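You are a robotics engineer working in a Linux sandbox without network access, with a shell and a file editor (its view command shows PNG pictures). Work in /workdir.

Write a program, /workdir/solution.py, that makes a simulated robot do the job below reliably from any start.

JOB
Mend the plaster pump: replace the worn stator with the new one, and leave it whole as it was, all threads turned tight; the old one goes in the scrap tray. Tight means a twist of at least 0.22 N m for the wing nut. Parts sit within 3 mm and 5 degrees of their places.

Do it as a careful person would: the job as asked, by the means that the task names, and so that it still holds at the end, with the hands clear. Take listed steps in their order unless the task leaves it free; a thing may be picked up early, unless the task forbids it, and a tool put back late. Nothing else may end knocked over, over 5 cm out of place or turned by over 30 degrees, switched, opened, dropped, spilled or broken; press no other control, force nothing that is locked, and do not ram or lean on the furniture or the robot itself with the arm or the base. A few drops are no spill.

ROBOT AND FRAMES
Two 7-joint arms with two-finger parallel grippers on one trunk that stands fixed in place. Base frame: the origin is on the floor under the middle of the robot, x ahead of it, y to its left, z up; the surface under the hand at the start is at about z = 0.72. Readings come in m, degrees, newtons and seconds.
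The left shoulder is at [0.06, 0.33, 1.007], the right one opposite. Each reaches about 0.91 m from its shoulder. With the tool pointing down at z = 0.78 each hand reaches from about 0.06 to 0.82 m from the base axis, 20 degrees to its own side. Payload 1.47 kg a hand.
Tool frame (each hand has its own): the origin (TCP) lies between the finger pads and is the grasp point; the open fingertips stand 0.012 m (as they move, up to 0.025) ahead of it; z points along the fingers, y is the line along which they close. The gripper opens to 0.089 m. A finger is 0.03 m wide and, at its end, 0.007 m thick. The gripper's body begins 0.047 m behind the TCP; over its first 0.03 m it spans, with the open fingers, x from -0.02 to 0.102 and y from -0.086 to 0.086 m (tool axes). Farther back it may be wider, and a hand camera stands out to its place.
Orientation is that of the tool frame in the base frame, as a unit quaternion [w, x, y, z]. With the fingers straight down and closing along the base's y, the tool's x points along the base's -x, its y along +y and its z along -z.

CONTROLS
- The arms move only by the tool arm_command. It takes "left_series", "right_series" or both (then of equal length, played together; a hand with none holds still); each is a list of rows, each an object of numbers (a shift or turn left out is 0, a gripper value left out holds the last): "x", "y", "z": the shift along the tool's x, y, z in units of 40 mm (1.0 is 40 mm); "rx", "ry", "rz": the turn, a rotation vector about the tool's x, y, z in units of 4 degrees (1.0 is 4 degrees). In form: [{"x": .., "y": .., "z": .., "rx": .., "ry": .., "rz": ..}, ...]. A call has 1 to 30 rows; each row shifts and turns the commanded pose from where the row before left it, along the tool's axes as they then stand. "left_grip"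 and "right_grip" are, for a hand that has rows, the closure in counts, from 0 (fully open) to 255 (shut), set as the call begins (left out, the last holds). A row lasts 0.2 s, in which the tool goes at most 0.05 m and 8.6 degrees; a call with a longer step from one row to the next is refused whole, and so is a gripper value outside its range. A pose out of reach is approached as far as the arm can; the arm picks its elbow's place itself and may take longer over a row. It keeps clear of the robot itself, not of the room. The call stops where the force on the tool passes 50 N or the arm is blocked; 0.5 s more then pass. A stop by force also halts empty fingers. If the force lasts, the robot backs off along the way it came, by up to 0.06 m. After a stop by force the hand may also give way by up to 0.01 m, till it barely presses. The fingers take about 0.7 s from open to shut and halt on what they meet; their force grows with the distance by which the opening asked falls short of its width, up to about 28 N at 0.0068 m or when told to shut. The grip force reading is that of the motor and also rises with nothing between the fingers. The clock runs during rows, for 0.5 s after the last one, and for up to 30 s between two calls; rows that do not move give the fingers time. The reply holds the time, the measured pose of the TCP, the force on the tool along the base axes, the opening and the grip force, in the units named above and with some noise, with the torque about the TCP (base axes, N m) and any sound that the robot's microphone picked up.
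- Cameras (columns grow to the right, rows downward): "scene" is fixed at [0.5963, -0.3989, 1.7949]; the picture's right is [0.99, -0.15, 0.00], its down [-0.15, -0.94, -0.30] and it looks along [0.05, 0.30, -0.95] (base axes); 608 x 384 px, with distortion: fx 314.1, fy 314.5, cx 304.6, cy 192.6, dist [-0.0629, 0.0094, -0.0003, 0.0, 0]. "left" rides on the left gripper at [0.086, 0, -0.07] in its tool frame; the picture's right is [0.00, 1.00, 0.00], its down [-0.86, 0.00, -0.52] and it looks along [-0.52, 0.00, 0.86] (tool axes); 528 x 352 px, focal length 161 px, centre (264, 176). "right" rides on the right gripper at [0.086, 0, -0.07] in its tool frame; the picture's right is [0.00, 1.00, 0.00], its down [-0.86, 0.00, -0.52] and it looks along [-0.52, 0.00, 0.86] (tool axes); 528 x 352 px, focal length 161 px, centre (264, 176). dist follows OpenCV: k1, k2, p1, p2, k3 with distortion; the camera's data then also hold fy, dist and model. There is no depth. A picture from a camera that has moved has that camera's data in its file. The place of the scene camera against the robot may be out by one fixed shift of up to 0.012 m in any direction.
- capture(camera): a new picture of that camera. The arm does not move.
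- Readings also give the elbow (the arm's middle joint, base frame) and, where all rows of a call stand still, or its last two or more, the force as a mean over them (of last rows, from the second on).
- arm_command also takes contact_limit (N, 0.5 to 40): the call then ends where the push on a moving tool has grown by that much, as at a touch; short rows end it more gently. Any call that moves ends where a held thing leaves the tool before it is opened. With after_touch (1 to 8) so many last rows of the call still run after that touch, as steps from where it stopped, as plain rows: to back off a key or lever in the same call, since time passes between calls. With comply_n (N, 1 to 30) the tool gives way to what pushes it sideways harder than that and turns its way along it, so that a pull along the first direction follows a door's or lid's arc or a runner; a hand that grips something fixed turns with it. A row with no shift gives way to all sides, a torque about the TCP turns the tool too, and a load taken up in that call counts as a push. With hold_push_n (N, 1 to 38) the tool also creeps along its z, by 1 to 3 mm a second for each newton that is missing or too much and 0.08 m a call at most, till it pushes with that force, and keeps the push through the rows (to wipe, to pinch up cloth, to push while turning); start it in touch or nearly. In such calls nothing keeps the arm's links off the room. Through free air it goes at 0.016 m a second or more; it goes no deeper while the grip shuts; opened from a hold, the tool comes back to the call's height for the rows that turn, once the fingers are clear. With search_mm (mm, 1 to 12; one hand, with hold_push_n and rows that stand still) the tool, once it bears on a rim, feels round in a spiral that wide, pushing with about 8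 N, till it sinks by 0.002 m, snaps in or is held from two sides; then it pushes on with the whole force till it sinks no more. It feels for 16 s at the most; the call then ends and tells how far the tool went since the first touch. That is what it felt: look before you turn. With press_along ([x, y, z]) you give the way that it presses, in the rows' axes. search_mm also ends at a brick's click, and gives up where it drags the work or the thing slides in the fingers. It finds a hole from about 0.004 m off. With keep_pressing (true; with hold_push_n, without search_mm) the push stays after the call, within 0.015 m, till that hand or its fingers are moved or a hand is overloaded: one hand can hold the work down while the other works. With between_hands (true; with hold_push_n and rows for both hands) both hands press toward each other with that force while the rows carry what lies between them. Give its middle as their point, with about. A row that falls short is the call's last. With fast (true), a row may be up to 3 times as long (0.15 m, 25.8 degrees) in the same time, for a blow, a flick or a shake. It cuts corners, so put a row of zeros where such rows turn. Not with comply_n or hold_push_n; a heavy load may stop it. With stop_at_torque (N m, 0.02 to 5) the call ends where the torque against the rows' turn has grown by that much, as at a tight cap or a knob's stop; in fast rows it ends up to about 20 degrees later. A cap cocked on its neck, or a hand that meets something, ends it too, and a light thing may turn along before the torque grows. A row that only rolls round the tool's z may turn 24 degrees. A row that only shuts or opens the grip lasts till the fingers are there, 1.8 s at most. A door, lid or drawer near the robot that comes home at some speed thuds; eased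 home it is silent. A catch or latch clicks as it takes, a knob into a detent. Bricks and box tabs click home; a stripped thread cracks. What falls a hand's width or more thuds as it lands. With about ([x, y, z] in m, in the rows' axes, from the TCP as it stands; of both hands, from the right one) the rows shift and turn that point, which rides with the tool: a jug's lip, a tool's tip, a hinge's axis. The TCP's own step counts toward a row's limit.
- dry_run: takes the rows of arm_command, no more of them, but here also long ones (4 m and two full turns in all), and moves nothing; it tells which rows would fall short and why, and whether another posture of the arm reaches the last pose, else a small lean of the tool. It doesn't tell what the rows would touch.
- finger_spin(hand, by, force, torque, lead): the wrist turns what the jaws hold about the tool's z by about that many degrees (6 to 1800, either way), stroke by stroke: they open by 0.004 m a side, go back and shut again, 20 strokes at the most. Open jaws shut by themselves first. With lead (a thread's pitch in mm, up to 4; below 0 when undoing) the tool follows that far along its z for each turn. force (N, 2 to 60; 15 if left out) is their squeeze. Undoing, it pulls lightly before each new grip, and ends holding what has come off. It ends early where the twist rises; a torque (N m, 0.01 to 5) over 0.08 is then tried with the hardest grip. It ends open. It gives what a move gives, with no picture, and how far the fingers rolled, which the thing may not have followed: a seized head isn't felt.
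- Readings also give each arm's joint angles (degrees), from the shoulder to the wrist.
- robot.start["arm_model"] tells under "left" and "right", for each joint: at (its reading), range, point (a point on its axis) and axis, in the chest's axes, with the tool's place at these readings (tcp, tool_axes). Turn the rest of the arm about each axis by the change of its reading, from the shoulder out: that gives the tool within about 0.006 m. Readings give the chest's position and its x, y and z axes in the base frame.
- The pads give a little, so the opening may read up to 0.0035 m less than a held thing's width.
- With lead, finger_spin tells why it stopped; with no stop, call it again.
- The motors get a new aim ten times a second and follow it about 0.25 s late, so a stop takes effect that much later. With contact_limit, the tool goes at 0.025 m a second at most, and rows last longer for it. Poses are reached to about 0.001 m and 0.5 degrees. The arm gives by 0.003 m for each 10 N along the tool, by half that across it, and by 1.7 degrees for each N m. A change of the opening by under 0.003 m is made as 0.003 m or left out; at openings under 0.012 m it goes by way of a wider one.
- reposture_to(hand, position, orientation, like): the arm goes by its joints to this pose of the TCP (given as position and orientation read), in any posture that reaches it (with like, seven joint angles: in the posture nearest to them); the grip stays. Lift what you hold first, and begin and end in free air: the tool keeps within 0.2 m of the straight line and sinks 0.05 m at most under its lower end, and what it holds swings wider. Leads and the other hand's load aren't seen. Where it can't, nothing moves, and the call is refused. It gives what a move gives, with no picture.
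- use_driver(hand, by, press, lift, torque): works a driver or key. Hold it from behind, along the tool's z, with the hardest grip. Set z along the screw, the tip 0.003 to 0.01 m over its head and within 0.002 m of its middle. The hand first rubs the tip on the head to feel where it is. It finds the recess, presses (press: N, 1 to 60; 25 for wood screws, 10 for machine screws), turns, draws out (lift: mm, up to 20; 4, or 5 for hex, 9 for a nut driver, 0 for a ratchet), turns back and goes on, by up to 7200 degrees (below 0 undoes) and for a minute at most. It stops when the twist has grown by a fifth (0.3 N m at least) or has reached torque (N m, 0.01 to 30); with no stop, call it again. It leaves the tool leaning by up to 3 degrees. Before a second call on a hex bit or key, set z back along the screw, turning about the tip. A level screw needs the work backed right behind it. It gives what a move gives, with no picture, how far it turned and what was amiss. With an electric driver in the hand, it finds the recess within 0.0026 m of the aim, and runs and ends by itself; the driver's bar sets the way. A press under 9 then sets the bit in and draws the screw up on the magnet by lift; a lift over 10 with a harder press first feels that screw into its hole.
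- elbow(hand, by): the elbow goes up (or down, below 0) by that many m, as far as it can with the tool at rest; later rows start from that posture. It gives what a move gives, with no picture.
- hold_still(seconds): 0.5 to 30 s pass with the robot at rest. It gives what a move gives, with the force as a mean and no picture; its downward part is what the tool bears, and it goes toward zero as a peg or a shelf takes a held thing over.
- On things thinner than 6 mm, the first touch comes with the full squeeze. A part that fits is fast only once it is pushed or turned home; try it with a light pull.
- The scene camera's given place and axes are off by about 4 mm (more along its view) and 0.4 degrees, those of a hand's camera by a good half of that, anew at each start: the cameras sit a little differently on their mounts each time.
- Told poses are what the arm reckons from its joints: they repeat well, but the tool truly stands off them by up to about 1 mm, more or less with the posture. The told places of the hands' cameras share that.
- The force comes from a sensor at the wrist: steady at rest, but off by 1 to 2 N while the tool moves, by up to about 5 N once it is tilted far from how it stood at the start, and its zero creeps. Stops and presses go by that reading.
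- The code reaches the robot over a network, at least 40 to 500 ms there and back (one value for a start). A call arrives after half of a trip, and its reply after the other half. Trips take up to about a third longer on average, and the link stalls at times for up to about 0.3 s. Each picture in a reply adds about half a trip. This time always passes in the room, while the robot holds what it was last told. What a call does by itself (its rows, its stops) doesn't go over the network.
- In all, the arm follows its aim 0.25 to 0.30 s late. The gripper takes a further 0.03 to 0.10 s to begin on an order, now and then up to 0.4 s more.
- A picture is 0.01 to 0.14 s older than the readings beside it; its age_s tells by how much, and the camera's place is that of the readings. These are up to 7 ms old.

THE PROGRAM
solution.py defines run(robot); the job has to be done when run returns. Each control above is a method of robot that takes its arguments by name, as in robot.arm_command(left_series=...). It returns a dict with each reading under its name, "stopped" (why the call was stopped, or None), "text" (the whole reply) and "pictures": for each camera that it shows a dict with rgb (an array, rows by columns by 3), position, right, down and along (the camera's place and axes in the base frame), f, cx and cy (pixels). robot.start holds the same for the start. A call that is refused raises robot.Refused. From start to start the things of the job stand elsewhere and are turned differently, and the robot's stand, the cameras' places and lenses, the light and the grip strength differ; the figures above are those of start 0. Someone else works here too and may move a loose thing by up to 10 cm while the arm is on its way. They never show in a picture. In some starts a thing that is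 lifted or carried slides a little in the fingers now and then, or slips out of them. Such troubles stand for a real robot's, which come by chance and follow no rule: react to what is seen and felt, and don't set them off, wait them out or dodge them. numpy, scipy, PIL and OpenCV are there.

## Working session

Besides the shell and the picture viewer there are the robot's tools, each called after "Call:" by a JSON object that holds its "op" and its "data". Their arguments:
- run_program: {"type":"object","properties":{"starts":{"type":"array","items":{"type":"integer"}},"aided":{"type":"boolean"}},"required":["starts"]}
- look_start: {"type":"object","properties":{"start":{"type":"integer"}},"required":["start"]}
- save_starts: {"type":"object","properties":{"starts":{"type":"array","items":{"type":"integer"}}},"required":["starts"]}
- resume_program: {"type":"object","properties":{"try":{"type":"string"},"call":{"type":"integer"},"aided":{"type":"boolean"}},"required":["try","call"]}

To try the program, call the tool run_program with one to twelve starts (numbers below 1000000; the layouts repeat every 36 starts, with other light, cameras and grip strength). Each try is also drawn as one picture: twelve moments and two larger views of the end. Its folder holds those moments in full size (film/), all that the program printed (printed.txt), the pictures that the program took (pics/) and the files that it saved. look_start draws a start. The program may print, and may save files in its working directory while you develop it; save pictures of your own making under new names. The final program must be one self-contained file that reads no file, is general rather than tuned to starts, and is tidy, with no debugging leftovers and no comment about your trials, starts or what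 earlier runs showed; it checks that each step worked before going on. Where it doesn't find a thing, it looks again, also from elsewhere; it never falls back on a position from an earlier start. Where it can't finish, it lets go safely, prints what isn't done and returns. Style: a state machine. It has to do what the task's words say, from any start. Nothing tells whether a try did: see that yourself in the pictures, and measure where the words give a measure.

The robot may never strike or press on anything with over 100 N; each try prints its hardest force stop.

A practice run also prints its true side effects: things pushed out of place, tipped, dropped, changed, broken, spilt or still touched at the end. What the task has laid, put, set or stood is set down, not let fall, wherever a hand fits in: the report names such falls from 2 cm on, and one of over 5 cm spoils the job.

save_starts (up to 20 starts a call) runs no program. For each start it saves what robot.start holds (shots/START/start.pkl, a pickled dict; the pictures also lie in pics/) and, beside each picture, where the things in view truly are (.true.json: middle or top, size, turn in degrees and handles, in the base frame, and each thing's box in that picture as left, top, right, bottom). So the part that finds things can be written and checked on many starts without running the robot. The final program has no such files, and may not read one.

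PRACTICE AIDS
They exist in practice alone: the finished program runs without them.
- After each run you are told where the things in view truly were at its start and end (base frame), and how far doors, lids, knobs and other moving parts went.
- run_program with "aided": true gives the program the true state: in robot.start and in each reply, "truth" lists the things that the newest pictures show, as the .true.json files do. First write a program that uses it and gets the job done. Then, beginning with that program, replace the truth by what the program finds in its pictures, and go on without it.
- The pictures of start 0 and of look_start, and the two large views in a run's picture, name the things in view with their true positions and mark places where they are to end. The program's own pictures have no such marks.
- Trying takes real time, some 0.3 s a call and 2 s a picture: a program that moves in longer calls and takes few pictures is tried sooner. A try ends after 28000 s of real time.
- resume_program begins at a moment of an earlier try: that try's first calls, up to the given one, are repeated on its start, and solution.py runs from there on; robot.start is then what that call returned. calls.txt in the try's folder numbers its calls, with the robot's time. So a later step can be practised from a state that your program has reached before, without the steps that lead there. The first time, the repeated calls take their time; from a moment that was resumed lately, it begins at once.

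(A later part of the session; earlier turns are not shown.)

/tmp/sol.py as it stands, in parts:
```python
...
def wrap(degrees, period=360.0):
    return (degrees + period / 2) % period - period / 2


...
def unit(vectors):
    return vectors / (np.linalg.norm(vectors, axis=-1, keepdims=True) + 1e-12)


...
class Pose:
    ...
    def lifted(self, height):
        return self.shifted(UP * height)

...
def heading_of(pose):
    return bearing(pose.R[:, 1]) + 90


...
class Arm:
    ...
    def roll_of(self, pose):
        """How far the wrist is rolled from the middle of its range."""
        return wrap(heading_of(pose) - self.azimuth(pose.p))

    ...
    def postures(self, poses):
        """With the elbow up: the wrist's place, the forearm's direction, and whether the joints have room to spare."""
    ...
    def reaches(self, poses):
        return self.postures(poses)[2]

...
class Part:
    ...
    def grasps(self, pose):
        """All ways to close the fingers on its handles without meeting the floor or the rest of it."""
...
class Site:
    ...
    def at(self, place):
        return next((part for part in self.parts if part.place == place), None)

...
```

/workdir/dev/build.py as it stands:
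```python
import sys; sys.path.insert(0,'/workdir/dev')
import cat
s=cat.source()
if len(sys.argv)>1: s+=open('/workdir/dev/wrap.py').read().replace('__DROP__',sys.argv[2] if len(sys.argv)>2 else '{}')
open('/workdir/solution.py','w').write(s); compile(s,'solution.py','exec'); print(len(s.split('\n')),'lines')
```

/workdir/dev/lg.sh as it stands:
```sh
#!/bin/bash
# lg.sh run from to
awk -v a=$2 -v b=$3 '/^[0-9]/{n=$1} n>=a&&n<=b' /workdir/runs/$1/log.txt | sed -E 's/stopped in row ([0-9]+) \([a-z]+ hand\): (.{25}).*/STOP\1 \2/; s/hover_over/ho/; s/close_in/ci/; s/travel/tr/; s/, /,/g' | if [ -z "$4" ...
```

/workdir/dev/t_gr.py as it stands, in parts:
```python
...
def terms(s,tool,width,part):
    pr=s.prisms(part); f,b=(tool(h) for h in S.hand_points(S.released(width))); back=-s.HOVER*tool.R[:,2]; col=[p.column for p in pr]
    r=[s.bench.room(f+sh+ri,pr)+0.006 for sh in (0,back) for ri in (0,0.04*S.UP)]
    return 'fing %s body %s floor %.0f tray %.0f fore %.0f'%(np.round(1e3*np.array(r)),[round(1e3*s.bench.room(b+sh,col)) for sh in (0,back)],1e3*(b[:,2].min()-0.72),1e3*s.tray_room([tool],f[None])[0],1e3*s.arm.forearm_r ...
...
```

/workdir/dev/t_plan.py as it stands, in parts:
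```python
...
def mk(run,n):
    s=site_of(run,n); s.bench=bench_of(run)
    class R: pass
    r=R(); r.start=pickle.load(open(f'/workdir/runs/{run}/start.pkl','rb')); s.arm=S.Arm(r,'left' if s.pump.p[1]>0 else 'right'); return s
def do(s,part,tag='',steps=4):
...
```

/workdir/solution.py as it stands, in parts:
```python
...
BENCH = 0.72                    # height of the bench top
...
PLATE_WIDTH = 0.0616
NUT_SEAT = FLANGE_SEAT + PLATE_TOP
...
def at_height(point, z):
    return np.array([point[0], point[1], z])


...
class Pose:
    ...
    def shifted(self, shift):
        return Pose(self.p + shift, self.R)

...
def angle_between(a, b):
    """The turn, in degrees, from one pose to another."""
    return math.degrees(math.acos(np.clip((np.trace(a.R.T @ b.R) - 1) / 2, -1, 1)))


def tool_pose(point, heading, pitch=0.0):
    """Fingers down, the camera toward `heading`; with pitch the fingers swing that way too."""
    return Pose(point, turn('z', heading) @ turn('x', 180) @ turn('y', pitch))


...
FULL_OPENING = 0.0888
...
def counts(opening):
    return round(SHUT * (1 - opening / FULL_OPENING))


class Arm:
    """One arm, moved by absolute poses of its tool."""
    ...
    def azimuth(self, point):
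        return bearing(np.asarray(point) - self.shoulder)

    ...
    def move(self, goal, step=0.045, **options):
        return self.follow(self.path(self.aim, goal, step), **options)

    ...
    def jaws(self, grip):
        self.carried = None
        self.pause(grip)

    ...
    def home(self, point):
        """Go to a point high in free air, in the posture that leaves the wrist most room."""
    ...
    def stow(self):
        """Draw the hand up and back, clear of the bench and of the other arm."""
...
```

```bash
cd /workdir; dev/lg.sh 029_start153 88 300 | grep -v 'align\|scan\|PIC\|back_off\|release' | cut -c1-175 | awk '/#/{if(p~/take|feel|let_go|DROP|STOP/)print; next}{print; p=$0}' | head -150
```

```text
88 t292 unscrew_nut/park/put_down/tr r21 [0.6078,-0.2049,0.9637] h75.4 l1 F [0.3,0.0,0.3] T0.00 o0.0000  INJECTED DROP 
      # {'wing ': [([0.561,-0.165,0.731],-43.0,0),([0.318,-0.19,0.728],-63.0,90)]}
!!! unscrew_nut: the part slipped out of the fingers
105 t379 stand_up/pick/ci/tr r25 [0.3249,-0.1878,0.806] h27.1 l15 F [0.5,0.3,0.1] T0.01 o0.0888   
109 t382 stand_up/pick/ci/jaws/pause r2 [0.3247,-0.1874,0.8061] h26.7 l15 F [-0.3,0.3,0.1] T0.02 o0.0628   
110 t386 stand_up/pick/ci r12 [0.311,-0.1952,0.7476] h26.7 l15 F [0.1,0.4,0.5] T0.01 o0.0628   
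111 t387 stand_up/pick/take/jaws/pause r2 [0.311,-0.1951,0.748] h26.7 l15 F [-0.2,0.5,0.1] T0.02 o0.0384   
      # {'wing ': [([0.561,-0.165,0.731],-43.0,0),([0.319,-0.191,0.728],-62.0,89)]}
112 t389 stand_up/pick/feel r7 [0.3108,-0.1948,0.7778] h26.7 l15 F [0.3,0.7,0.1] T0.02 o0.0384   
      # {'wing ': [([0.561,-0.165,0.731],-43.0,0),([0.319,-0.191,0.759],-62.0,89)]}
113 t391 stand_up/pick/pause r2 [0.3107,-0.1949,0.7777] h26.7 l15 F [0.2,0.6,-0.1] T0.01 o0.0384   
114 t396 stand_up/park/put_down/tr r19 [0.5018,-0.2376,0.7944] h104.9 l20 F [-0.4,0.4,-0.2] T0.01 o0.0384   
117 t403 stand_up/park/put_down/feel r28 [0.5021,-0.2373,0.7488] h105.0 l20 F [-0.2,-0.1,0.0] T0.01 o0.0379  STOP19 the force on the tool cha
      # {'wing ': [([0.561,-0.165,0.731],-43.0,0),([0.5,-0.231,0.729],17.0,87)]}
      # {'wing ': [([0.561,-0.165,0.731],-43.0,0),([0.501,-0.231,0.728],16.0,90)]}
127 t452 stand_up/pick/ci/tr r30 [0.5134,-0.2718,0.9695] h75.3 l38 F [0.6,0.8,0.0] T0.03 o0.0888   
128 t454 stand_up/pick/ci/tr r6 [0.5158,-0.279,0.97] h107.7 l45 F [0.1,0.8,0.1] T0.04 o0.0888   
129 t461 stand_up/pick/ci/tr r30 [0.516,-0.2782,0.8208] h107.8 l45 F [0.5,0.8,0.2] T0.08 o0.0888   
130 t463 stand_up/pick/ci/tr r6 [0.5164,-0.2789,0.7913] h107.8 l45 F [0.5,0.3,0.4] T0.06 o0.0888   
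134 t467 stand_up/pick/ci/jaws/pause r2 [0.5169,-0.278,0.7904] h108.6 l45 F [0.4,0.3,-0.1] T0.05 o0.0628   
135 t470 stand_up/pick/ci r13 [0.5031,-0.2378,0.7478] h108.8 l45 F [0.2,0.3,0.1] T0.03 o0.0628   
136 t472 stand_up/pick/take/jaws/pause r2 [0.5035,-0.2379,0.7481] h108.6 l45 F [0.4,0.0,0.5] T0.03 o0.0384   
      # {'wing ': [([0.561,-0.165,0.731],-43.0,0),([0.501,-0.231,0.728],17.0,90)]}
137 t474 stand_up/pick/feel r7 [0.5034,-0.238,0.7781] h108.7 l45 F [0.1,0.3,-0.4] T0.01 o0.0384   
      # {'wing ': [([0.561,-0.165,0.731],-43.0,0),([0.501,-0.231,0.758],17.0,90)]}
138 t475 stand_up/pick/pause r2 [0.5034,-0.238,0.7779] h108.8 l45 F [0.0,0.4,-0.6] T0.00 o0.0384   
139 t481 stand_up/park/put_down/tr r18 [0.4947,-0.2148,0.7943] h105.1 l25 F [0.5,0.3,0.6] T-0.04 o0.0000  STOP18 the held thing left the t
      # {'wing ': [([0.561,-0.165,0.731],-43.0,0),([0.484,-0.149,0.728],-83.0,90)]}
!!! stand_up: the part slipped out of the fingers
142 t490 choose/stow/feel r30 [0.4909,-0.1985,0.9794] h105.1 l25 F [-0.2,0.3,0.1] T-0.01 o0.0240   
143 t492 choose/stow/feel r4 [0.4906,-0.1988,1.0002] h105.1 l25 F [0.3,0.3,0.2] T-0.04 o0.0240   
144 t496 choose/stow r8 [0.4904,-0.1985,1.0799] h105.1 l25 F [0.2,0.1,-0.2] T-0.02 o0.0240   
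145 t499 choose/stow/home r0 [0.3002,-0.3601,1.1996] h-7.0 l0 F [-0.1,0.6,0.0] T-0.01 o0.0240   
153 t544 stand_up/pick/ci/tr r12 [0.4867,-0.1607,0.8067] h-82.1 l15 F [0.2,0.2,-0.1] T0.01 o0.0888   
157 t549 stand_up/pick/ci/jaws/pause r2 [0.4869,-0.1604,0.8062] h-81.1 l15 F [-0.1,0.2,0.5] T-0.01 o0.0520   
158 t552 stand_up/pick/ci r12 [0.4851,-0.1442,0.7481] h-81.1 l15 F [0.2,0.9,0.4] T0.01 o0.0516   
159 t553 stand_up/pick/take/jaws/pause r2 [0.4848,-0.1451,0.7487] h-81.1 l15 F [-0.1,1.2,0.7] T-0.01 o0.0175   
      # {'wing ': [([0.561,-0.165,0.731],-43.0,0),([0.48,-0.15,0.728],-108.0,88)]}
160 t556 stand_up/pick/feel r7 [0.4849,-0.1446,0.7789] h-81.1 l15 F [-0.1,0.7,-0.2] T-0.01 o0.0175   
      # {'wing ': [([0.561,-0.165,0.731],-43.0,0),([0.48,-0.15,0.759],-108.0,88)]}
161 t557 stand_up/pick/pause r2 [0.485,-0.1446,0.7788] h-81.1 l15 F [-0.1,0.7,-0.2] T-0.01 o0.0175   
162 t564 stand_up/park/put_down/tr r25 [0.4359,-0.1082,0.793] h29.7 l10 F [0.2,0.4,0.4] T-0.02 o0.0175   
165 t570 stand_up/park/put_down/feel r28 [0.4361,-0.1084,0.7474] h30.4 l10 F [0.5,0.1,1.3] T-0.02 o0.0175  STOP18 the force on the tool cha
      # {'wing ': [([0.561,-0.165,0.731],-43.0,0),([0.448,-0.111,0.73],4.0,85)]}
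      # {'wing ': [([0.561,-0.165,0.731],-43.0,0),([0.451,-0.111,0.728],4.0,90)]}
175 t621 stand_up/pick/ci/tr r30 [0.4516,-0.1146,0.9703] h-70.3 l0 F [0.5,0.5,0.2] T-0.01 o0.0883   
176 t624 stand_up/pick/ci/tr r7 [0.4514,-0.1161,0.8047] h-85.8 l0 F [-0.1,0.4,0.2] T-0.01 o0.0883   
180 t628 stand_up/pick/ci/jaws/pause r2 [0.4527,-0.1145,0.805] h-87.2 l0 F [0.1,0.4,0.3] T-0.01 o0.0636   
181 t631 stand_up/pick/ci r12 [0.4523,-0.1147,0.7448] h-87.2 l0 F [0.4,1.1,0.5] T-0.01 o0.0636   
182 t632 stand_up/pick/take/jaws/pause r2 [0.4521,-0.1146,0.7447] h-87.2 l0 F [0.4,1.0,0.4] T0.00 o0.0389   
      # {'wing ': [([0.561,-0.165,0.731],-43.0,0),([0.451,-0.111,0.728],5.0,90)]}
183 t634 stand_up/pick/feel r7 [0.4519,-0.1144,0.7744] h-87.2 l0 F [0.0,0.5,0.0] T-0.01 o0.0389   
      # {'wing ': [([0.561,-0.165,0.731],-43.0,0),([0.452,-0.111,0.758],5.0,90)]}
184 t636 stand_up/pick/pause r2 [0.452,-0.1144,0.7743] h-87.2 l0 F [0.1,0.6,0.1] T-0.02 o0.0389   
185 t644 stand_up/park/put_down/tr r30 [0.5231,-0.2446,0.8624] h105.4 l9 F [0.3,0.7,-0.1] T0.01 o0.0384   
186 t646 stand_up/park/put_down/tr r8 [0.533,-0.2642,0.791] h135.2 l10 F [0.4,0.4,0.0] T0.01 o0.0384   
189 t652 stand_up/park/put_down/feel r28 [0.5331,-0.265,0.7468] h135.2 l10 F [0.3,0.4,0.6] T0.00 o0.0384  STOP17 the force on the tool cha
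      # {'wing ': [([0.561,-0.165,0.731],-43.0,0),([0.534,-0.265,0.73],-136.0,80)]}
      # {'wing ': [([0.561,-0.165,0.731],-43.0,0),([0.533,-0.265,0.728],-134.0,90)]}
199 t701 stand_up/pick/ci/tr r30 [0.5315,-0.2634,0.97] h104.7 l0 F [0.5,0.7,0.2] T-0.01 o0.0888   
200 t704 stand_up/pick/ci/tr r9 [0.5312,-0.2625,0.8051] h136.0 l0 F [0.8,1.2,0.2] T-0.01 o0.0888   
204 t708 stand_up/pick/ci/jaws/pause r2 [0.5321,-0.2624,0.8043] h133.3 l0 F [0.2,0.6,0.8] T-0.01 o0.0628   
205 t711 stand_up/pick/ci r13 [0.5318,-0.2629,0.7447] h133.3 l0 F [0.6,0.5,0.4] T-0.01 o0.0628   
206 t713 stand_up/pick/take/jaws/pause r2 [0.5317,-0.263,0.7448] h133.3 l0 F [0.7,0.5,0.4] T-0.01 o0.0384   
      # {'wing ': [([0.561,-0.165,0.731],-43.0,0),([0.534,-0.265,0.728],-135.0,90)]}
207 t715 stand_up/pick/feel r7 [0.5316,-0.2628,0.7746] h133.3 l0 F [0.4,0.6,0.0] T-0.01 o0.0384   
      # {'wing ': [([0.561,-0.165,0.731],-43.0,0),([0.534,-0.264,0.758],-135.0,90)]}
208 t716 stand_up/pick/pause r2 [0.5317,-0.2628,0.7744] h133.3 l0 F [0.6,0.5,-0.1] T-0.01 o0.0384   
209 t719 stand_up/park/put_down/tr r6 [0.5344,-0.2644,0.792] h134.5 l10 F [0.2,0.7,0.1] T0.00 o0.0384   
212 t725 stand_up/park/put_down/feel r28 [0.5343,-0.264,0.7468] h135.1 l10 F [0.4,0.7,1.0] T0.01 o0.0384  STOP18 the force on the tool cha
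      # {'wing ': [([0.561,-0.165,0.731],-43.0,0),([0.534,-0.264,0.73],-136.0,81)]}
      # {'wing ': [([0.561,-0.165,0.731],-43.0,0),([0.533,-0.263,0.728],-133.0,90)]}
222 t775 stand_up/pick/ci/tr r30 [0.5308,-0.2615,0.9701] h105.4 l0 F [0.7,0.6,0.4] T-0.02 o0.0888   
223 t777 stand_up/pick/ci/tr r9 [0.5307,-0.2608,0.8049] h136.5 l0 F [0.7,0.7,0.4] T-0.02 o0.0888   
227 t781 stand_up/pick/ci/jaws/pause r2 [0.5318,-0.2607,0.8048] h133.8 l0 F [0.4,0.5,0.0] T-0.02 o0.0628   
228 t784 stand_up/pick/ci r12 [0.5314,-0.2605,0.7444] h133.8 l0 F [0.2,0.7,0.3] T-0.01 o0.0628   
229 t786 stand_up/pick/take/jaws/pause r2 [0.5315,-0.2604,0.7449] h133.8 l0 F [0.4,0.5,1.0] T-0.01 o0.0384   
      # {'wing ': [([0.561,-0.165,0.731],-43.0,0),([0.534,-0.263,0.728],-134.0,90)]}
230 t788 stand_up/pick/feel r7 [0.5318,-0.2609,0.7745] h133.8 l0 F [0.1,0.7,0.1] T-0.02 o0.0384   
      # {'wing ': [([0.561,-0.165,0.731],-43.0,0),([0.534,-0.263,0.758],-134.0,90)]}
231 t790 stand_up/pick/pause r2 [0.5317,-0.2609,0.7743] h133.8 l0 F [0.1,0.5,0.4] T-0.02 o0.0384   
232 t792 stand_up/park/put_down/tr r6 [0.5344,-0.264,0.7922] h135.5 l10 F [0.5,0.6,0.2] T0.00 o0.0384   
235 t799 stand_up/park/put_down/feel r28 [0.5342,-0.2636,0.7468] h135.0 l10 F [0.4,0.7,0.4] T0.01 o0.0384  STOP19 the force on the tool cha
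      # {'wing ': [([0.561,-0.165,0.731],-43.0,0),([0.534,-0.264,0.73],-136.0,80)]}
      # {'wing ': [([0.561,-0.165,0.731],-43.0,0),([0.534,-0.262,0.728],-134.0,90)]}
245 t848 stand_up/pick/ci/tr r30 [0.5321,-0.2602,0.9698] h106.0 l0 F [0.6,0.7,0.5] T-0.02 o0.0888   
246 t850 stand_up/pick/ci/tr r9 [0.5314,-0.2601,0.8052] h137.2 l0 F [0.7,0.9,0.9] T-0.01 o0.0888   
250 t854 stand_up/pick/ci/jaws/pause r2 [0.5322,-0.2607,0.8048] h134.2 l0 F [0.2,0.7,0.2] T-0.02 o0.0628   
251 t858 stand_up/pick/ci r13 [0.5308,-0.261,0.7449] h134.2 l0 F [0.0,0.7,0.2] T-0.02 o0.0628   
252 t859 stand_up/pick/take/jaws/pause r2 [0.5306,-0.261,0.745] h134.2 l0 F [0.1,0.7,0.3] T-0.02 o0.0389   
      # {'wing ': [([0.561,-0.165,0.731],-43.0,0),([0.533,-0.263,0.728],-133.0,90)]}
253 t862 stand_up/pick/feel r7 [0.5313,-0.2613,0.7742] h134.2 l0 F [0.4,0.1,0.1] T-0.02 o0.0389   
      # {'wing ': [([0.561,-0.165,0.731],-43.0,0),([0.534,-0.263,0.758],-134.0,90)]}
254 t863 stand_up/pick/pause r2 [0.5314,-0.2614,0.7742] h134.2 l0 F [0.5,0.3,0.0] T-0.01 o0.0389   
255 t866 stand_up/park/put_down/tr r6 [0.5324,-0.2649,0.7925] h134.9 l10 F [0.4,0.6,0.0] T0.01 o0.0389   
258 t872 stand_up/park/put_down/feel r28 [0.5331,-0.265,0.7472] h134.9 l10 F [0.7,0.9,0.6] T0.03 o0.0389  STOP18 the force on the tool cha
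      # {'wing ': [([0.561,-0.165,0.731],-43.0,0),([0.533,-0.265,0.73],-136.0,80)]}
      # {'wing ': [([0.561,-0.165,0.731],-43.0,0),([0.533,-0.264,0.728],-134.0,90)]}
268 t920 stand_up/pick/ci/tr r30 [0.5308,-0.2632,0.97] h106.1 l0 F [0.3,0.4,0.1] T-0.02 o0.0888   
269 t923 stand_up/pick/ci/tr r9 [0.53,-0.2621,0.8048] h137.4 l0 F [0.3,0.4,0.2] T-0.02 o0.0888   
273 t927 stand_up/pick/ci/jaws/pause r2 [0.5302,-0.2622,0.8043] h133.7 l0 F [0.4,0.8,-0.1] T-0.02 o0.0628   
274 t930 stand_up/pick/ci r12 [0.5302,-0.2625,0.7446] h133.7 l0 F [0.4,0.4,0.2] T-0.01 o0.0628   
275 t932 stand_up/pick/take/jaws/pause r2 [0.5301,-0.2624,0.7446] h133.7 l0 F [0.4,0.4,0.2] T-0.01 o0.0389   
      # {'wing ': [([0.561,-0.165,0.731],-43.0,0),([0.532,-0.265,0.728],-134.0,90)]}
276 t934 stand_up/pick/feel r7 [0.53,-0.2619,0.775] h133.7 l0 F [0.4,0.6,0.2] T-0.02 o0.0389   
      # {'wing ': [([0.561,-0.165,0.731],-43.0,0),([0.533,-0.264,0.758],-134.0,90)]}
277 t935 stand_up/pick/pause r2 [0.5301,-0.2619,0.7749] h133.7 l0 F [0.3,0.4,0.3] T-0.02 o0.0389   
278 t938 stand_up/park/put_down/tr r6 [0.5325,-0.2636,0.7929] h135.0 l7 F [0.1,1.1,0.0] T0.00 o0.0000  STOP4 the held thing left the t
      # {'wing ': [([0.561,-0.165,0.731],-43.0,0),([0.546,-0.235,0.728],179.0,120)]}
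!!! stand_up: the part slipped out of the fingers
288 t986 stand_up/pick/ci/tr r30 [0.5442,-0.2412,0.9702] h110.0 l0 F [0.4,0.0,0.0] T-0.01 o0.0888   
289 t990 stand_up/pick/ci/tr r11 [0.5453,-0.2359,0.8058] h157.6 l0 F [0.0,0.7,0.0] T-0.01 o0.0888   
293 t994 stand_up/pick/ci/jaws/pause r2 [0.5466,-0.236,0.8057] h157.3 l0 F [0.2,0.5,0.2] T-0.01 o0.0516   
294 t997 stand_up/pick/ci r13 [0.5476,-0.2364,0.7456] h157.3 l0 F [0.1,0.5,0.1] T-0.01 o0.0516   
295 t999 stand_up/pick/take/jaws/pause r2 [0.5472,-0.2363,0.7459] h157.4 l0 F [0.2,0.6,0.3] T0.00 o0.0196   
      # {'wing ': [([0.561,-0.165,0.731],-43.0,0),([0.541,-0.229,0.728],139.0,119)]}
296 t1001 stand_up/pick/feel r7 [0.5473,-0.2365,0.7755] h157.3 l0 F [0.3,0.9,-0.3] T-0.01 o0.0196   
      # {'wing ': [([0.561,-0.165,0.731],-43.0,0),([0.541,-0.229,0.758],139.0,119)]}
297 t1002 stand_up/pick/pause r2 [0.5473,-0.2364,0.7753] h157.3 l0 F [0.3,0.9,-0.3] T-0.01 o0.0196   
298 t1010 stand_up/park/put_down/tr r30 [0.5315,-0.2457,0.8897] h-30.1 l12 F [0.1,0.6,0.1] T0.00 o0.0192   
299 t1014 stand_up/park/put_down/tr r21 [0.5219,-0.252,0.8581] h-150.1 l20 F [0.2,0.9,0.2] T0.01 o0.0000  STOP19 the held thing left the t
      # {'wing ': [([0.561,-0.165,0.731],-43.0,0),([0.425,-0.243,0.731],-123.0,0)]}
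!!! stand_up: the part slipped out of the fingers
```

```bash
cd /workdir/dev; export OMP_NUM_THREADS=1; grep -n "PIC" ../runs/029_start153/log.txt | awk -F'[: ]' '$2>190&&$2<230{print $2,$3}' | tr '\n' ' '; python3 t_gr.py 029_start153:224 -a | head -32; cd ..;  dev/lg.sh 029_start153 300 430 | grep -v 'align\|scan\|PIC\|back_off\|release\|screw' | cut -c1-175 | awk '/#/{if(p~/take|feel|let_go|DROP|STOP/)print; next}{print; p=$0}' | grep -v 'lift_flange\|scrap_\|fit_' | head -80
```

```text
194 look_for_part/find/scan/look 196 look_for_part/find/scan/look 198 look_for_part/find/scan/look 201 stand_up/pick/close_in/look 217 look_for_part/find/scan/look 219 look_for_part/find/scan/look 221 look_for_part/find/scan/look 224 stand_up/pick/close_in/look 029_start153:224 wing nut [-0.001 -0.174  0.008] yaw -134 tilt 90 [([0.561, -0.165, 0.731], -43.0, 0), ([0.533, -0.263, 0.728], -133.0, 90)]
84 42
  w0.039 worth 3 cost 0.018 h136 lean 0 room 33 merit 0.133 fing [33. 46. 46. 46.] body [40, 40] floor 72 tray 159 fore 154
  w0.039 worth 2 cost 0.002 h136 lean 15 room 28 merit 0.101 fing [33. 46. 46. 46.] body [28, 40] floor 47 tray 158 fore 160
  w0.039 worth 2 cost 0.002 h-44 lean 30 room 22 merit 0.100 fing [33. 46. 46. 46.] body [22, 40] floor 60 tray 150 fore 148
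  w0.039 worth 2 cost 0.004 h136 lean 15 room 23 merit 0.099 fing [37. 46. 46. 46.] body [23, 40] floor 68 tray 159 fore 128
  w0.028 worth 2 cost 0.004 h-134 lean 0 room 9 merit 0.091 fing [41. 41. 41. 46.] body [9, 33] floor 73 tray 142 fore 152
  w0.039 worth 2 cost 0.002 h136 lean 30 room 13 merit 0.091 fing [33. 46. 46. 46.] body [13, 40] floor 19 tray 150 fore 148
  w0.028 worth 2 cost 0.015 h68 lean 0 room 7 merit 0.080 fing [42. 42. 42. 46.] body [7, 16] floor 73 tray 148 fore 152
  w0.028 worth 2 cost 0.012 h68 lean 15 room 6 merit 0.079 fing [42. 42. 42. 46.] body [6, 30] floor 69 tray 150 fore 154
  w0.028 worth 2 cost 0.015 h-112 lean 0 room 6 merit 0.078 fing [42. 42. 42. 46.] body [6, 33] floor 73 tray 148 fore 152
  w0.028 worth 2 cost 0.012 h-112 lean 15 room 6 merit 0.078 fing [42. 42. 42. 46.] body [6, 28] floor 48 tray 150 fore 154
  w0.028 worth 2 cost 0.012 h68 lean 30 room 6 merit 0.076 fing [42. 42. 46. 46.] body [6, 20] floor 61 tray 158 fore 145
  w0.028 worth 2 cost 0.014 h-112 lean 15 room 6 merit 0.075 fing [42. 42. 42. 46.] body [6, 27] floor 69 tray 147 fore 119
  w0.028 worth 2 cost 0.012 h-112 lean 30 room 5 merit 0.073 fing [42. 42. 46. 46.] body [8, 5] floor 20 tray 158 fore 145
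  w0.028 worth 2 cost 0.016 h-112 lean 30 room 7 merit 0.071 fing [42. 42. 46. 46.] body [7, 18] floor 61 tray 141 fore 67
  w0.028 worth 2 cost 0.026 h91 lean 0 room 8 merit 0.069 fing [41. 41. 41. 46.] body [8, 11] floor 73 tray 163 fore 152
  w0.028 worth 2 cost 0.028 h-89 lean 30 room 4 merit 0.057 fing [46. 46. 46. 46.] body [4, 23] floor 61 tray 153 fore 93
  w0.039 worth 2 cost 0.002 h-44 lean 15 room -0 merit 0.048 fing [33. 46. 46. 46.] body [0, 40] floor 68 tray 158 fore 160
  w0.028 worth 2 cost 0.030 h-89 lean 45 room 2 merit 0.035 fing [46. 46. 43. 46.] body [3, 2] floor 46 tray 147 fore 50
  w0.028 worth 2 cost 0.004 h46 lean 0 room -3 merit 0.029 fing [41. 41. 41. 46.] body [-3, 33] floor 73 tray 142 fore 152
  w0.028 worth 2 cost 0.023 h91 lean 15 room -0 merit 0.029 fing [41. 41. 35. 46.] body [0, 27] floor 69 tray 163 fore 143
  w0.028 worth 2 cost 0.003 h46 lean 15 room -3 merit 0.023 fing [41. 41. 35. 46.] body [-3, 9] floor 48 tray 141 fore 110
  w0.028 worth 2 cost 0.026 h-89 lean 0 room -1 merit 0.018 fing [41. 41. 41. 46.] body [-1, 33] floor 73 tray 163 fore 152
  w0.028 worth 2 cost 0.024 h-89 lean 30 room -1 merit 0.016 fing [37. 37. 34. 42.] body [-1, 8] floor 20 tray 164 fore 127
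  w0.028 worth 2 cost 0.023 h-89 lean 15 room -2 merit 0.012 fing [41. 41. 35. 46.] body [-2, 19] floor 48 tray 163 fore 143
  w0.028 worth 2 cost 0.026 h-89 lean 15 room -2 merit 0.011 fing [42. 42. 46. 46.] body [-2, 36] floor 69 tray 162 fore 133
  w0.028 worth 2 cost 0.024 h91 lean 30 room -2 merit 0.010 fing [37. 37. 34. 42.] body [-2, 12] floor 61 tray 164 fore 127
  w0.028 worth 2 cost 0.014 h68 lean 15 room -3 merit 0.008 fing [42. 42. 42. 46.] body [5, -3] floor 48 tray 147 fore 119
  w0.028 worth 2 cost 0.026 h91 lean 45 room -2 merit 0.005 fing [35. 35. 35. 38.] body [-2, -1] floor 46 tray 166 fore 114
  w0.028 worth 2 cost 0.026 h91 lean 15 room -3 merit -0.004 fing [42. 42. 46. 46.] body [3, -3] floor 48 tray 162 fore 133
  w0.028 worth 2 cost 0.014 h68 lean 45 room -5 merit -0.016 fing [44. 44. 46. 46.] body [-4, -5] floor 46 tray 160 fore 138
      # {'outle': [([0.658,-0.141,0.899],-45.0,0)]}
      # {'outle': [([0.427,-0.125,0.747],30.0,0)]}
      # {'outle': [([0.428,-0.124,0.747],30.0,0)]}
      # {'worn ': [([0.657,-0.141,0.826],-45.0,0)]}
      # {'worn ': [([0.567,0.054,0.774],15.0,0)]}
      # {'new s': [([0.643,-0.305,0.77],-59.0,0)]}
      # {'new s': [([0.643,-0.305,0.8],-59.0,0)]}
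      # {'new s': [([0.658,-0.141,0.796],-44.0,0)]}
      # {'outle': [([0.428,-0.125,0.747],30.0,0)]}
      # {'outle': [([0.428,-0.124,0.777],30.0,0)]}
      # {'outle': [([0.659,-0.141,0.873],-45.0,0)]}
      # {'outle': [([0.657,-0.141,0.869],-46.0,0)]}
385 t1207 start_nut/pick/ci/tr r30 [0.5609,-0.1636,0.9343] h163.6 l0 F [-0.2,0.5,0.2] T-0.02 o0.0868   
386 t1212 start_nut/pick/ci/tr r24 [0.5614,-0.1639,0.8276] h163.6 l1 F [0.0,-0.4,1.2] T-0.02 o0.0868  STOP24 the force on the tool cha
      # {'outle': [([0.657,-0.141,0.87],-46.0,1)]}
!!! start_nut: the hand met something on its way down
388 t1215 start_nut/pick/ci/tr r4 [0.5613,-0.1649,0.8671] h163.6 l1 F [0.3,0.5,0.0] T-0.02 o0.0868   
389 t1218 start_nut/pick/ci/tr r10 [0.5621,-0.1646,0.8251] h163.6 l1 F [0.0,0.5,1.3] T-0.02 o0.0868  STOP10 the force on the tool cha
      # {'outle': [([0.657,-0.14,0.871],-45.0,4)]}
!!! start_nut: the hand met something on its way down
391 t1221 start_nut/pick/ci/tr r4 [0.5623,-0.1655,0.8644] h163.4 l0 F [0.6,0.6,-0.2] T-0.02 o0.0868   
392 t1224 start_nut/pick/ci/tr r10 [0.5616,-0.165,0.8232] h163.6 l1 F [-0.9,0.4,1.4] T0.02 o0.0868  STOP10 the force on the tool cha
      # {'outle': [([0.656,-0.14,0.872],-46.0,7)]}
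!!! start_nut: the hand met something on its way down
394 t1227 start_nut/pick/ci/tr r4 [0.5623,-0.1662,0.8628] h163.4 l1 F [0.1,0.5,-0.1] T-0.02 o0.0868   
395 t1230 start_nut/pick/ci/tr r10 [0.562,-0.1657,0.8227] h163.6 l1 F [-0.7,-0.3,1.6] T0.02 o0.0868  STOP10 the force on the tool cha
      # {'outle': [([0.656,-0.14,0.872],-46.0,7)]}
!!! start_nut: the hand met something on its way down
397 t1233 start_nut/pick/ci/tr r4 [0.5613,-0.1658,0.8629] h163.6 l1 F [0.4,0.3,0.4] T-0.01 o0.0868   
398 t1236 start_nut/pick/ci/tr r9 [0.562,-0.1653,0.823] h163.6 l1 F [-1.1,0.0,1.9] T0.03 o0.0868  STOP9 the force on the tool cha
      # {'outle': [([0.656,-0.14,0.872],-46.0,7)]}
!!! start_nut: the hand met something on its way down
400 t1240 start_nut/pick/ci/tr r11 [0.5382,-0.1421,0.8922] h135.9 l31 F [0.4,0.3,0.0] T-0.05 o0.0868   
401 t1245 start_nut/pick/ci/tr r19 [0.5397,-0.1428,0.8012] h135.8 l30 F [0.0,0.1,-0.3] T-0.03 o0.0868   
405 t1249 start_nut/pick/ci/jaws/pause r2 [0.538,-0.1431,0.8013] h137.5 l30 F [0.3,0.2,0.0] T-0.04 o0.0404   
406 t1252 start_nut/pick/ci r13 [0.5605,-0.1645,0.7493] h137.5 l30 F [0.3,0.4,0.1] T-0.05 o0.0404   
407 t1254 start_nut/pick/take/jaws/pause r2 [0.5603,-0.1643,0.7497] h137.5 l30 F [0.1,0.2,0.0] T-0.03 o0.0168   
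      # {'wing ': [([0.561,-0.165,0.732],-42.0,0),([0.425,-0.243,0.731],-123.0,0)]}
408 t1256 start_nut/pick/feel r7 [0.5598,-0.1639,0.7796] h137.5 l30 F [0.2,0.3,-0.6] T-0.04 o0.0168   
      # {'wing ': [([0.561,-0.165,0.761],-42.0,0),([0.425,-0.243,0.731],-123.0,0)]}
409 t1257 start_nut/pick/pause r2 [0.5599,-0.164,0.7795] h137.5 l30 F [0.2,0.4,-0.8] T-0.05 o0.0168   
410 t1265 start_nut/park/put_down/tr r30 [0.5823,-0.2348,0.9244] h-50.4 l30 F [0.7,0.4,-0.2] T0.05 o0.0168   
411 t1268 start_nut/park/put_down/tr r11 [0.5879,-0.2496,0.7952] h-89.6 l30 F [0.6,0.6,0.1] T0.03 o0.0163   
414 t1274 start_nut/park/put_down/feel r28 [0.5876,-0.2493,0.75] h-89.6 l30 F [0.4,0.5,0.2] T0.02 o0.0163  STOP18 the force on the tool cha
      # {'wing ': [([0.587,-0.248,0.732],103.0,1),([0.425,-0.243,0.731],-123.0,0)]}
      # {'wing ': [([0.588,-0.248,0.731],103.0,0),([0.425,-0.243,0.731],-123.0,0)]}
417 t1281 start_nut/pick/ci/tr r10 [0.5868,-0.2473,0.8173] h-89.8 l0 F [0.3,0.6,0.3] T-0.01 o0.0404   
420 t1284 start_nut/pick/ci/jaws/pause r2 [0.5876,-0.2482,0.8177] h-78.0 l0 F [0.0,0.5,-0.3] T-0.02 o0.0283   
421 t1287 start_nut/pick/ci r13 [0.5879,-0.2487,0.7573] h-77.9 l0 F [0.1,0.5,0.4] T-0.02 o0.0283   
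422 t1288 start_nut/pick/take/jaws/pause r2 [0.588,-0.2487,0.7575] h-77.9 l0 F [0.2,0.5,0.4] T-0.02 o0.0043   
      # {'wing ': [([0.588,-0.248,0.732],102.0,1),([0.425,-0.243,0.731],-123.0,0)]}
423 t1291 start_nut/pick/feel r7 [0.5876,-0.2486,0.7885] h-78.0 l0 F [0.2,0.3,-0.5] T-0.02 o0.0043   
      # {'wing ': [([0.587,-0.248,0.762],102.0,1),([0.425,-0.243,0.731],-123.0,0)]}
424 t1292 start_nut/pick/pause r2 [0.5875,-0.2487,0.788] h-77.9 l0 F [0.1,0.4,-0.5] T-0.02 o0.0043   
425 t1296 start_nut/tr r30 [0.6016,-0.1735,0.9382] h17.7 l0 F [0.5,0.4,0.3] T-0.02 o0.0000  STOP20 the held thing left the t
      # {'wing ': [([0.599,-0.187,0.731],-180.0,0),([0.425,-0.243,0.731],-123.0,0)]}
!!! start_nut: the part slipped out of the fingers
```

```bash
cd /workdir/dev; export OMP_NUM_THREADS=1; cat > t_loop.py <<'E'
from t_plan import *
for a in [a for a in sys.argv[1:] if ':' in a]:
  for ml in (67,52,37):
    run,n=a.split(':'); s=mk(run,int(n)); part=s.at('astray'); part.most_lean=ml
    G=part.grasps(part.pose); print(ml,[(g.width,round(g.tool.lean),round(S.wrap(S.heading_of(g.tool))),round(g.cost,3)) for g in G if g.worth>2])
    do(s,part,'ml%d'%ml,4)
E
python3 t_loop.py 029_start153:224 029_start153:177
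```

```text
67 [(0.039, 45, -44, np.float64(0.005)), (0.039, 55, -44, np.float64(0.003)), (0.039, 0, 136, np.float64(0.018))]
ml67 wing nut tilt 90: w 0.039 worth 3.00 lean 0 roll 128 room 33 tcp [-4 16 15] (less lean) -> 2.00 at [-0.02 -0.18] tilt 80 lean 10 side -0 roll 95 1.2s
ml67 wing nut tilt 90: w 0.039 worth 3.00 lean 45 roll -86 room 11 tcp [-5 19 20] -> 3.00 at [-0.05 -0.17] tilt 20 lean 25 side 0 roll 90 0.9s
ml67 wing nut tilt 0: w 0.004 worth 4.00 lean 0 roll -13 room 11 tcp [ 0  0 38] 0.0s
52 [(0.039, 45, -44, np.float64(0.005)), (0.039, 55, -44, np.float64(0.003))]
ml52 wing nut tilt 90: w 0.039 worth 2.00 lean 0 roll 128 room 33 tcp [-4 16 15] -> 2.00 at [-0.02 -0.18] tilt 80 lean 10 side -0 roll 95 0.8s
ml52 wing nut tilt 90: w 0.039 worth 3.00 lean 45 roll -86 room 11 tcp [-5 19 20] -> 3.00 at [-0.05 -0.17] tilt 20 lean 25 side 0 roll 90 1.0s
ml52 wing nut tilt 0: w 0.004 worth 4.00 lean 0 roll -13 room 11 tcp [ 0  0 38] 0.0s
37 [(0.039, 45, -44, np.float64(0.005)), (0.039, 55, -44, np.float64(0.003))]
ml37 wing nut tilt 90: w 0.039 worth 2.00 lean 0 roll 128 room 33 tcp [-4 16 15] -> 2.00 at [-0.02 -0.18] tilt 80 lean 10 side -0 roll 95 0.8s
ml37 wing nut tilt 90: w 0.039 worth 3.00 lean 45 roll -86 room 11 tcp [-5 19 20] -> 3.00 at [-0.05 -0.17] tilt 20 lean 25 side 0 roll 90 0.9s
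ml37 wing nut tilt 0: w 0.004 worth 4.00 lean 0 roll -13 room 11 tcp [ 0  0 38] 0.0s
67 [(0.039, 45, 94, np.float64(0.005)), (0.039, 55, 94, np.float64(0.003)), (0.039, 0, -86, np.float64(0.018))]
ml67 wing nut tilt 90: w 0.039 worth 3.00 lean 0 roll -115 room 38 tcp [-4 16 15] (less lean) -> 2.00 at [-0.02 -0.18] tilt 80 lean 10 side -0 roll 95 1.2s
ml67 wing nut tilt 90: w 0.039 worth 3.00 lean 45 roll -86 room 11 tcp [-5 19 20] -> 3.00 at [-0.05 -0.17] tilt 20 lean 25 side 0 roll 90 0.9s
ml67 wing nut tilt 0: w 0.004 worth 4.00 lean 0 roll -13 room 11 tcp [ 0  0 38] 0.0s
52 [(0.039, 45, 94, np.float64(0.005)), (0.039, 55, 94, np.float64(0.003))]
ml52 wing nut tilt 90: w 0.028 worth 2.00 lean 0 roll -25 room 22 tcp [-4 17 11] -> 2.00 at [-0.21 -0.09] tilt 90 lean 5 side -0 roll -24 0.8s
ml52 wing nut tilt 90: w 0.039 worth 3.00 lean 45 roll 67 room 34 tcp [-5 19 20] -> 3.00 at [-0.05 -0.17] tilt 20 lean 25 side 0 roll 90 0.9s
ml52 wing nut tilt 0: w 0.004 worth 4.00 lean 0 roll -13 room 11 tcp [ 0  0 38] 0.0s
37 [(0.039, 45, 94, np.float64(0.005)), (0.039, 55, 94, np.float64(0.003))]
ml37 wing nut tilt 90: w 0.028 worth 2.00 lean 0 roll -25 room 22 tcp [-4 17 11] -> 2.00 at [-0.21 -0.09] tilt 90 lean 5 side -0 roll -24 0.8s
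ml37 wing nut tilt 90: w 0.039 worth 3.00 lean 45 roll 67 room 34 tcp [-5 19 20] -> 3.00 at [-0.05 -0.17] tilt 20 lean 25 side 0 roll 90 0.9s
ml37 wing nut tilt 0: w 0.004 worth 4.00 lean 0 roll -13 room 11 tcp [ 0  0 38] 0.0s
```

```bash
cd /workdir/dev; export OMP_NUM_THREADS=1; python3 - <<'E'
import sys; sys.argv=['x']
from t_gr import *
s=mk('029_start153',224); part=s.at('astray')
for g in part.grasps(part.pose):
    if g.worth>2:
        tool=g.tool; st=[tool,tool*s.BACK,tool.lifted(s.HIGH-tool.p[2])]
        print(round(tool.lean),round(s.arm.roll_of(tool)),s.arm.reaches(st),terms(s,tool,g.width,part))
        x,_,z=tool.R.T
        w,f,e=s.arm.postures(st); 
        for wi,fi in zip(w,f):
            wi=wi-s.arm.shoulder; ah=S.unit(wi*(1,1,0)); off=S.unit(fi-(fi@z)*z)
            print('   stretch %.3f ahead %.3f f.z %.2f cross %.2f off.x %.2f'%(np.linalg.norm(wi),wi@ah,fi@z,S.unit(np.cross(fi,z))@np.cross(S.UP,ah),off@x))
E
```

```text
45 -52 [False  True  True] fing [29. 46. 46. 46.] body [24, 40] floor 45 tray 143 fore 128
   stretch 0.374 ahead 0.372 f.z 0.77 cross -0.01 off.x -0.83
   stretch 0.348 ahead 0.348 f.z 0.74 cross 0.17 off.x -0.77
   stretch 0.365 ahead 0.328 f.z 0.64 cross 0.54 off.x -0.24
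55 -53 [False False  True] fing [28. 46. 46. 46.] body [14, 40] floor 27 tray 140 fore 121
   stretch 0.373 ahead 0.368 f.z 0.63 cross -0.09 off.x -0.92
   stretch 0.350 ahead 0.349 f.z 0.60 cross 0.07 off.x -0.89
   stretch 0.355 ahead 0.325 f.z 0.56 cross 0.34 off.x -0.45
0 128 [ True  True  True] fing [33. 46. 46. 46.] body [40, 40] floor 72 tray 159 fore 154
   stretch 0.400 ahead 0.400 f.z 0.87 cross 1.00 off.x -0.62
   stretch 0.403 ahead 0.400 f.z 0.79 cross 1.00 off.x -0.62
   stretch 0.457 ahead 0.400 f.z 0.42 cross 1.00 off.x -0.62
```

```bash
cd /workdir && cat dev/cat.py dev/t_kin.py | head -50; cp -r src dev/src_v36; cat > dev/probe_tail.py <<'E'


def run(robot):
    import pickle
    arm = Arm(robot, 'left'); Arm(robot, 'right').stow()
    P = np.array([0.565, 0.415, BENCH]); out = []
    edge = P[1] - PLATE_WIDTH / 2
    arm.home(np.array([P[0], edge - 0.13, 1.05]))
    for op in (0.028, 0.058, FULL_OPENING):
        arm.jaws(counts(op))
        for rel in (0, 30, 60, 90, 120, 150, 180):
            row = []
            for behind in (0.03, 0.05, 0.065, 0.08, 0.095, 0.108):
                far = 0.135 if rel < 70 else 0.105
                start = tool_pose((P[0], edge - far, NUT_SEAT - behind), 90 - rel)
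                arm.move(start, 0.03)
                hit = arm.move(start.shifted((0, far - 0.01, 0)), 0.005, contact_limit=3)
                d = edge - arm.pose.p[1]
                row.append('%3.0f%s' % (1e3 * d, '' if hit else '?')); out.append((op, rel, behind, d, hit, arm.force))
                arm.move(start, 0.03)
            print('op %.3f rel %3d' % (arm.opening, rel), ' '.join(row))
    pickle.dump(out, open('probe.pkl', 'wb'))
    arm.move(arm.aim.lifted(0.22))
    for dist in (0.42, 0.6):
        spot = arm.shoulder + (dist * 0.94, -dist * 0.34, 0); spot[2] = 0.86
        for roll in (150, 165, -165):
            for pitch in (0, 25, -25):
                arm.home(at_height(spot, 1.0))
                goal = tool_pose(spot, arm.azimuth(spot) + roll, pitch)
                try:
                    arm.move(goal.lifted(0.12)); arm.move(goal); res = 'ok'
                except Trouble as t:
                    res = str(t)
                print(dist, roll, pitch, res, 'err %.0f mm %.1f deg' % (1e3 * np.linalg.norm(arm.pose.p - goal.p), angle_between(arm.pose, goal)), [round(j) for j in arm.joints], arm.reaches([goal])[0])
                with contextlib.suppress(Trouble):
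                    arm.move(arm.aim.lifted(0.12))
E
python3 dev/build.py && cat dev/probe_tail.py >> solution.py
```

```text
import glob,sys
def source(): return ''.join(open(f).read() for f in sorted(glob.glob('/workdir/src/*.py')))
def load():
    import types
    open('/tmp/sol.py','w').write(source()); sys.path.insert(0,'/tmp'); import sol; return sol
import pickle,glob,re,numpy as np,math
def wrist_angles(p,R,shoulder):
    z=R[...,2]; knuckle=p-0.247*z-shoulder; fore=knuckle
    unit=lambda v:v/np.linalg.norm(v,axis=-1,keepdims=True)
    dot=lambda a,b:(a*b).sum(-1,keepdims=True)
    for _ in range(4):
        out=unit(fore-dot(fore,z)*z)
        wrist=knuckle-0.076*out
        st=np.linalg.norm(wrist,axis=-1,keepdims=True)
        el=np.arcsin(wrist[...,2:]/st)-np.arccos(np.clip((st**2+0.3512**2-0.2977**2)/(2*st*0.3512),-1,1))-0.2225
        lev=unit(wrist*(1,1,0))
        fore=lev*np.cos(el)+np.array([0,0,1.])*np.sin(el)
    j6=np.degrees(np.arccos(dot(fore,z)))
    j5=np.degrees(np.arccos(np.clip(dot(unit(np.cross(fore,z)),np.cross([0,0,1.],lev)),-1,1)))
    j7=np.degrees(np.arccos(np.clip(dot(out,R[...,0]),-1,1)))
    return st[...,0],j5[...,0],j6[...,0],j7[...,0]
rows=[]
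for d in sorted(glob.glob('/workdir/runs/02[01]_*')+glob.glob('/workdir/runs/019_*')):
    try: recs=pickle.load(open(d+'/recs.pkl','rb'))
    except Exception: continue
    J={}
    for l in open(d+'/log.txt'):
        m=re.match(r'(\d+) .*J \[([^]]*)\](.*)',l)
        if m: J[int(m[1])]=([int(x) for x in m[2].split(',')],m[3])
    if not J: continue
    side=1 if recs[10][3][1]>0 else -1
    for n,t,who,p,R,op,T in recs[8:]:
        if n in J: rows.append((d.split('/')[-1],n,who,np.array(wrist_angles(p,R,np.array([0.06,0.33*side,1.007]))),J[n][0],J[n][1],math.degrees(math.acos(min(1,abs(R[2,2]))))))
print(len(rows))
E=np.array([[r[3][1]-abs(r[4][4]),r[3][2]-r[4][5],r[3][3]-abs(r[4][6]),abs(r[4][2]),r[6]] for r in rows])
for lo,hi in((0,5),(5,15),(15,30),(30,60),(60,180)):
    k=(E[:,3]>=lo)&(E[:,3]<hi); print(lo,hi,k.sum(),np.percentile(abs(E[k,:3]),[50,95],axis=0).round(1).tolist() if k.any() else '')
seen=set()
for r in rows:
    if ('reach' in r[5] or abs(r[4][2])>70 or r[4][5]<10) and (r[0],r[1]//12) not in seen:
        seen.add((r[0],r[1]//12)); print(r[0],r[1],r[2][-30:],r[3].round(2).tolist(),r[4],'l%.0f'%r[6],r[5][:70])
1926 lines
```

Call:
{"op": "run_program", "data": {"starts": [152], "aided": true}}

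```text
start 152: the program ran to its end; ended at 933 s after 455 calls; force stops 0; side effects: none; picture: runs/030_start152/film.png
truly, at the start (base frame, m): new stator middle [0.712, 0.465, 0.77], turned -153.0 degrees; outlet flange middle [0.565, 0.415, 0.869], turned 0.0 degrees; wing nut middle [0.507, 0.415, 0.867], turned 0.0 degrees; wing nut middle [0.623, 0.415, 0.867], turned 0.0 degrees; worn stator middle [0.565, 0.415, 0.796], turned 0.0 degrees; worm scrap top [0.342, 0.299, 0.724], turned -13.0 degrees
truly, at the end (base frame, m): new stator middle [0.712, 0.465, 0.77], turned -153.0 degrees; outlet flange middle [0.565, 0.415, 0.869], turned 1.0 degrees; wing nut middle [0.507, 0.415, 0.867], turned 0.0 degrees; wing nut middle [0.623, 0.415, 0.867], turned 0.0 degrees; worn stator middle [0.565, 0.415, 0.796], turned 0.0 degrees; worm scrap top [0.342, 0.299, 0.724], turned -13.0 degrees; socket cover middle [0.845, 0.37, 0.727], turned 0.0 degrees; scrap tray middle [0.342, 0.299, 0.737], turned -13.0 degrees
op 0.028 rel   0  83  93  93 104 108 102
op 0.028 rel  30  28  63  71  96  99  83
op 0.028 rel  60  40  59  55  55  56  51
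op 0.028 rel  90  50  65  62  59  59  59
op 0.028 rel 120  39  59  54  49  49  50
op 0.028 rel 150  27  37  38  38  55  55
op 0.028 rel 180  14  39  40  42  54  55
op 0.059 rel   0  83  92  92 104 108 102
op 0.059 rel  30  35  62  70  96  99  68
op 0.059 rel  60  49  68  69  58  54  63
op 0.059 rel  90  61  74  76  71  70  70
op 0.059 rel 120  49  66  68  56  48  54
op 0.059 rel 150  34  41  42  38  55  55
op 0.059 rel 180  14  39  39  42  54  54
op 0.089 rel   0  83  92  92 103 108 102
op 0.089 rel  30  41  62  70  95  98  82
op 0.089 rel  60  58  70  77  77  55  58
op 0.089 rel  90  70  77  85  86  80  80
op 0.089 rel 120  57  69  76  76  51  57
op 0.089 rel 150  41  44  46  46  55  55
op 0.089 rel 180  16  39  39  41  54  54
0.42 150 0 ok err 1 mm 0.1 deg [6, 0, 14, 136, 0, 44, 150] False
0.42 150 25 ok err 1 mm 0.4 deg [8, 17, 19, 114, -16, 75, 165] False
0.42 150 -25 ok err 1 mm 0.2 deg [14, -8, 5, 152, 44, 19, 110] False
0.42 165 0 ok err 1 mm 0.2 deg [8, 0, 12, 136, 0, 44, 165] False
0.42 165 25 ok err 1 mm 0.2 deg [9, 18, 15, 112, -9, 76, 174] False
0.42 165 -25 ok err 0 mm 0.2 deg [12, -9, 11, 156, 38, 11, 132] False
0.42 -165 0 ok err 0 mm 0.0 deg [33, 0, -13, 136, 0, 44, -165] False
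0.42 -165 25 ok err 1 mm 0.4 deg [30, 18, -14, 112, 9, 76, -173] False
0.42 -165 -25 ok err 1 mm 0.2 deg [28, -9, -11, 155, -37, 11, -133] False
0.6 150 0 ok err 1 mm 0.4 deg [36, 32, -20, 92, 13, 57, 143] False
0.6 150 25 the arm does not get there err 120 mm 6.4 deg [29, 62, -18, 20, 2, 119, 142] False
0.6 150 -25 ok err 1 mm 0.1 deg [26, 21, -9, 115, 37, 27, 118] True
0.6 165 0 ok err 1 mm 0.5 deg [36, 32, -20, 92, 13, 57, 157] False
0.6 165 25 the arm does not get there err 122 mm 17.6 deg [28, 61, -19, 20, 4, 118, 145] False
0.6 165 -25 ok err 0 mm 0.3 deg [31, 20, -11, 118, 30, 20, 140] False
0.6 -165 0 ok err 1 mm 0.4 deg [0, 33, 25, 92, -16, 58, -155] False
0.6 -165 25 the arm does not get there err 121 mm 17.4 deg [11, 60, 21, 22, -5, 118, -145] False
0.6 -165 -25 ok err 1 mm 0.3 deg [7, 21, 13, 118, -32, 20, -138] False
```

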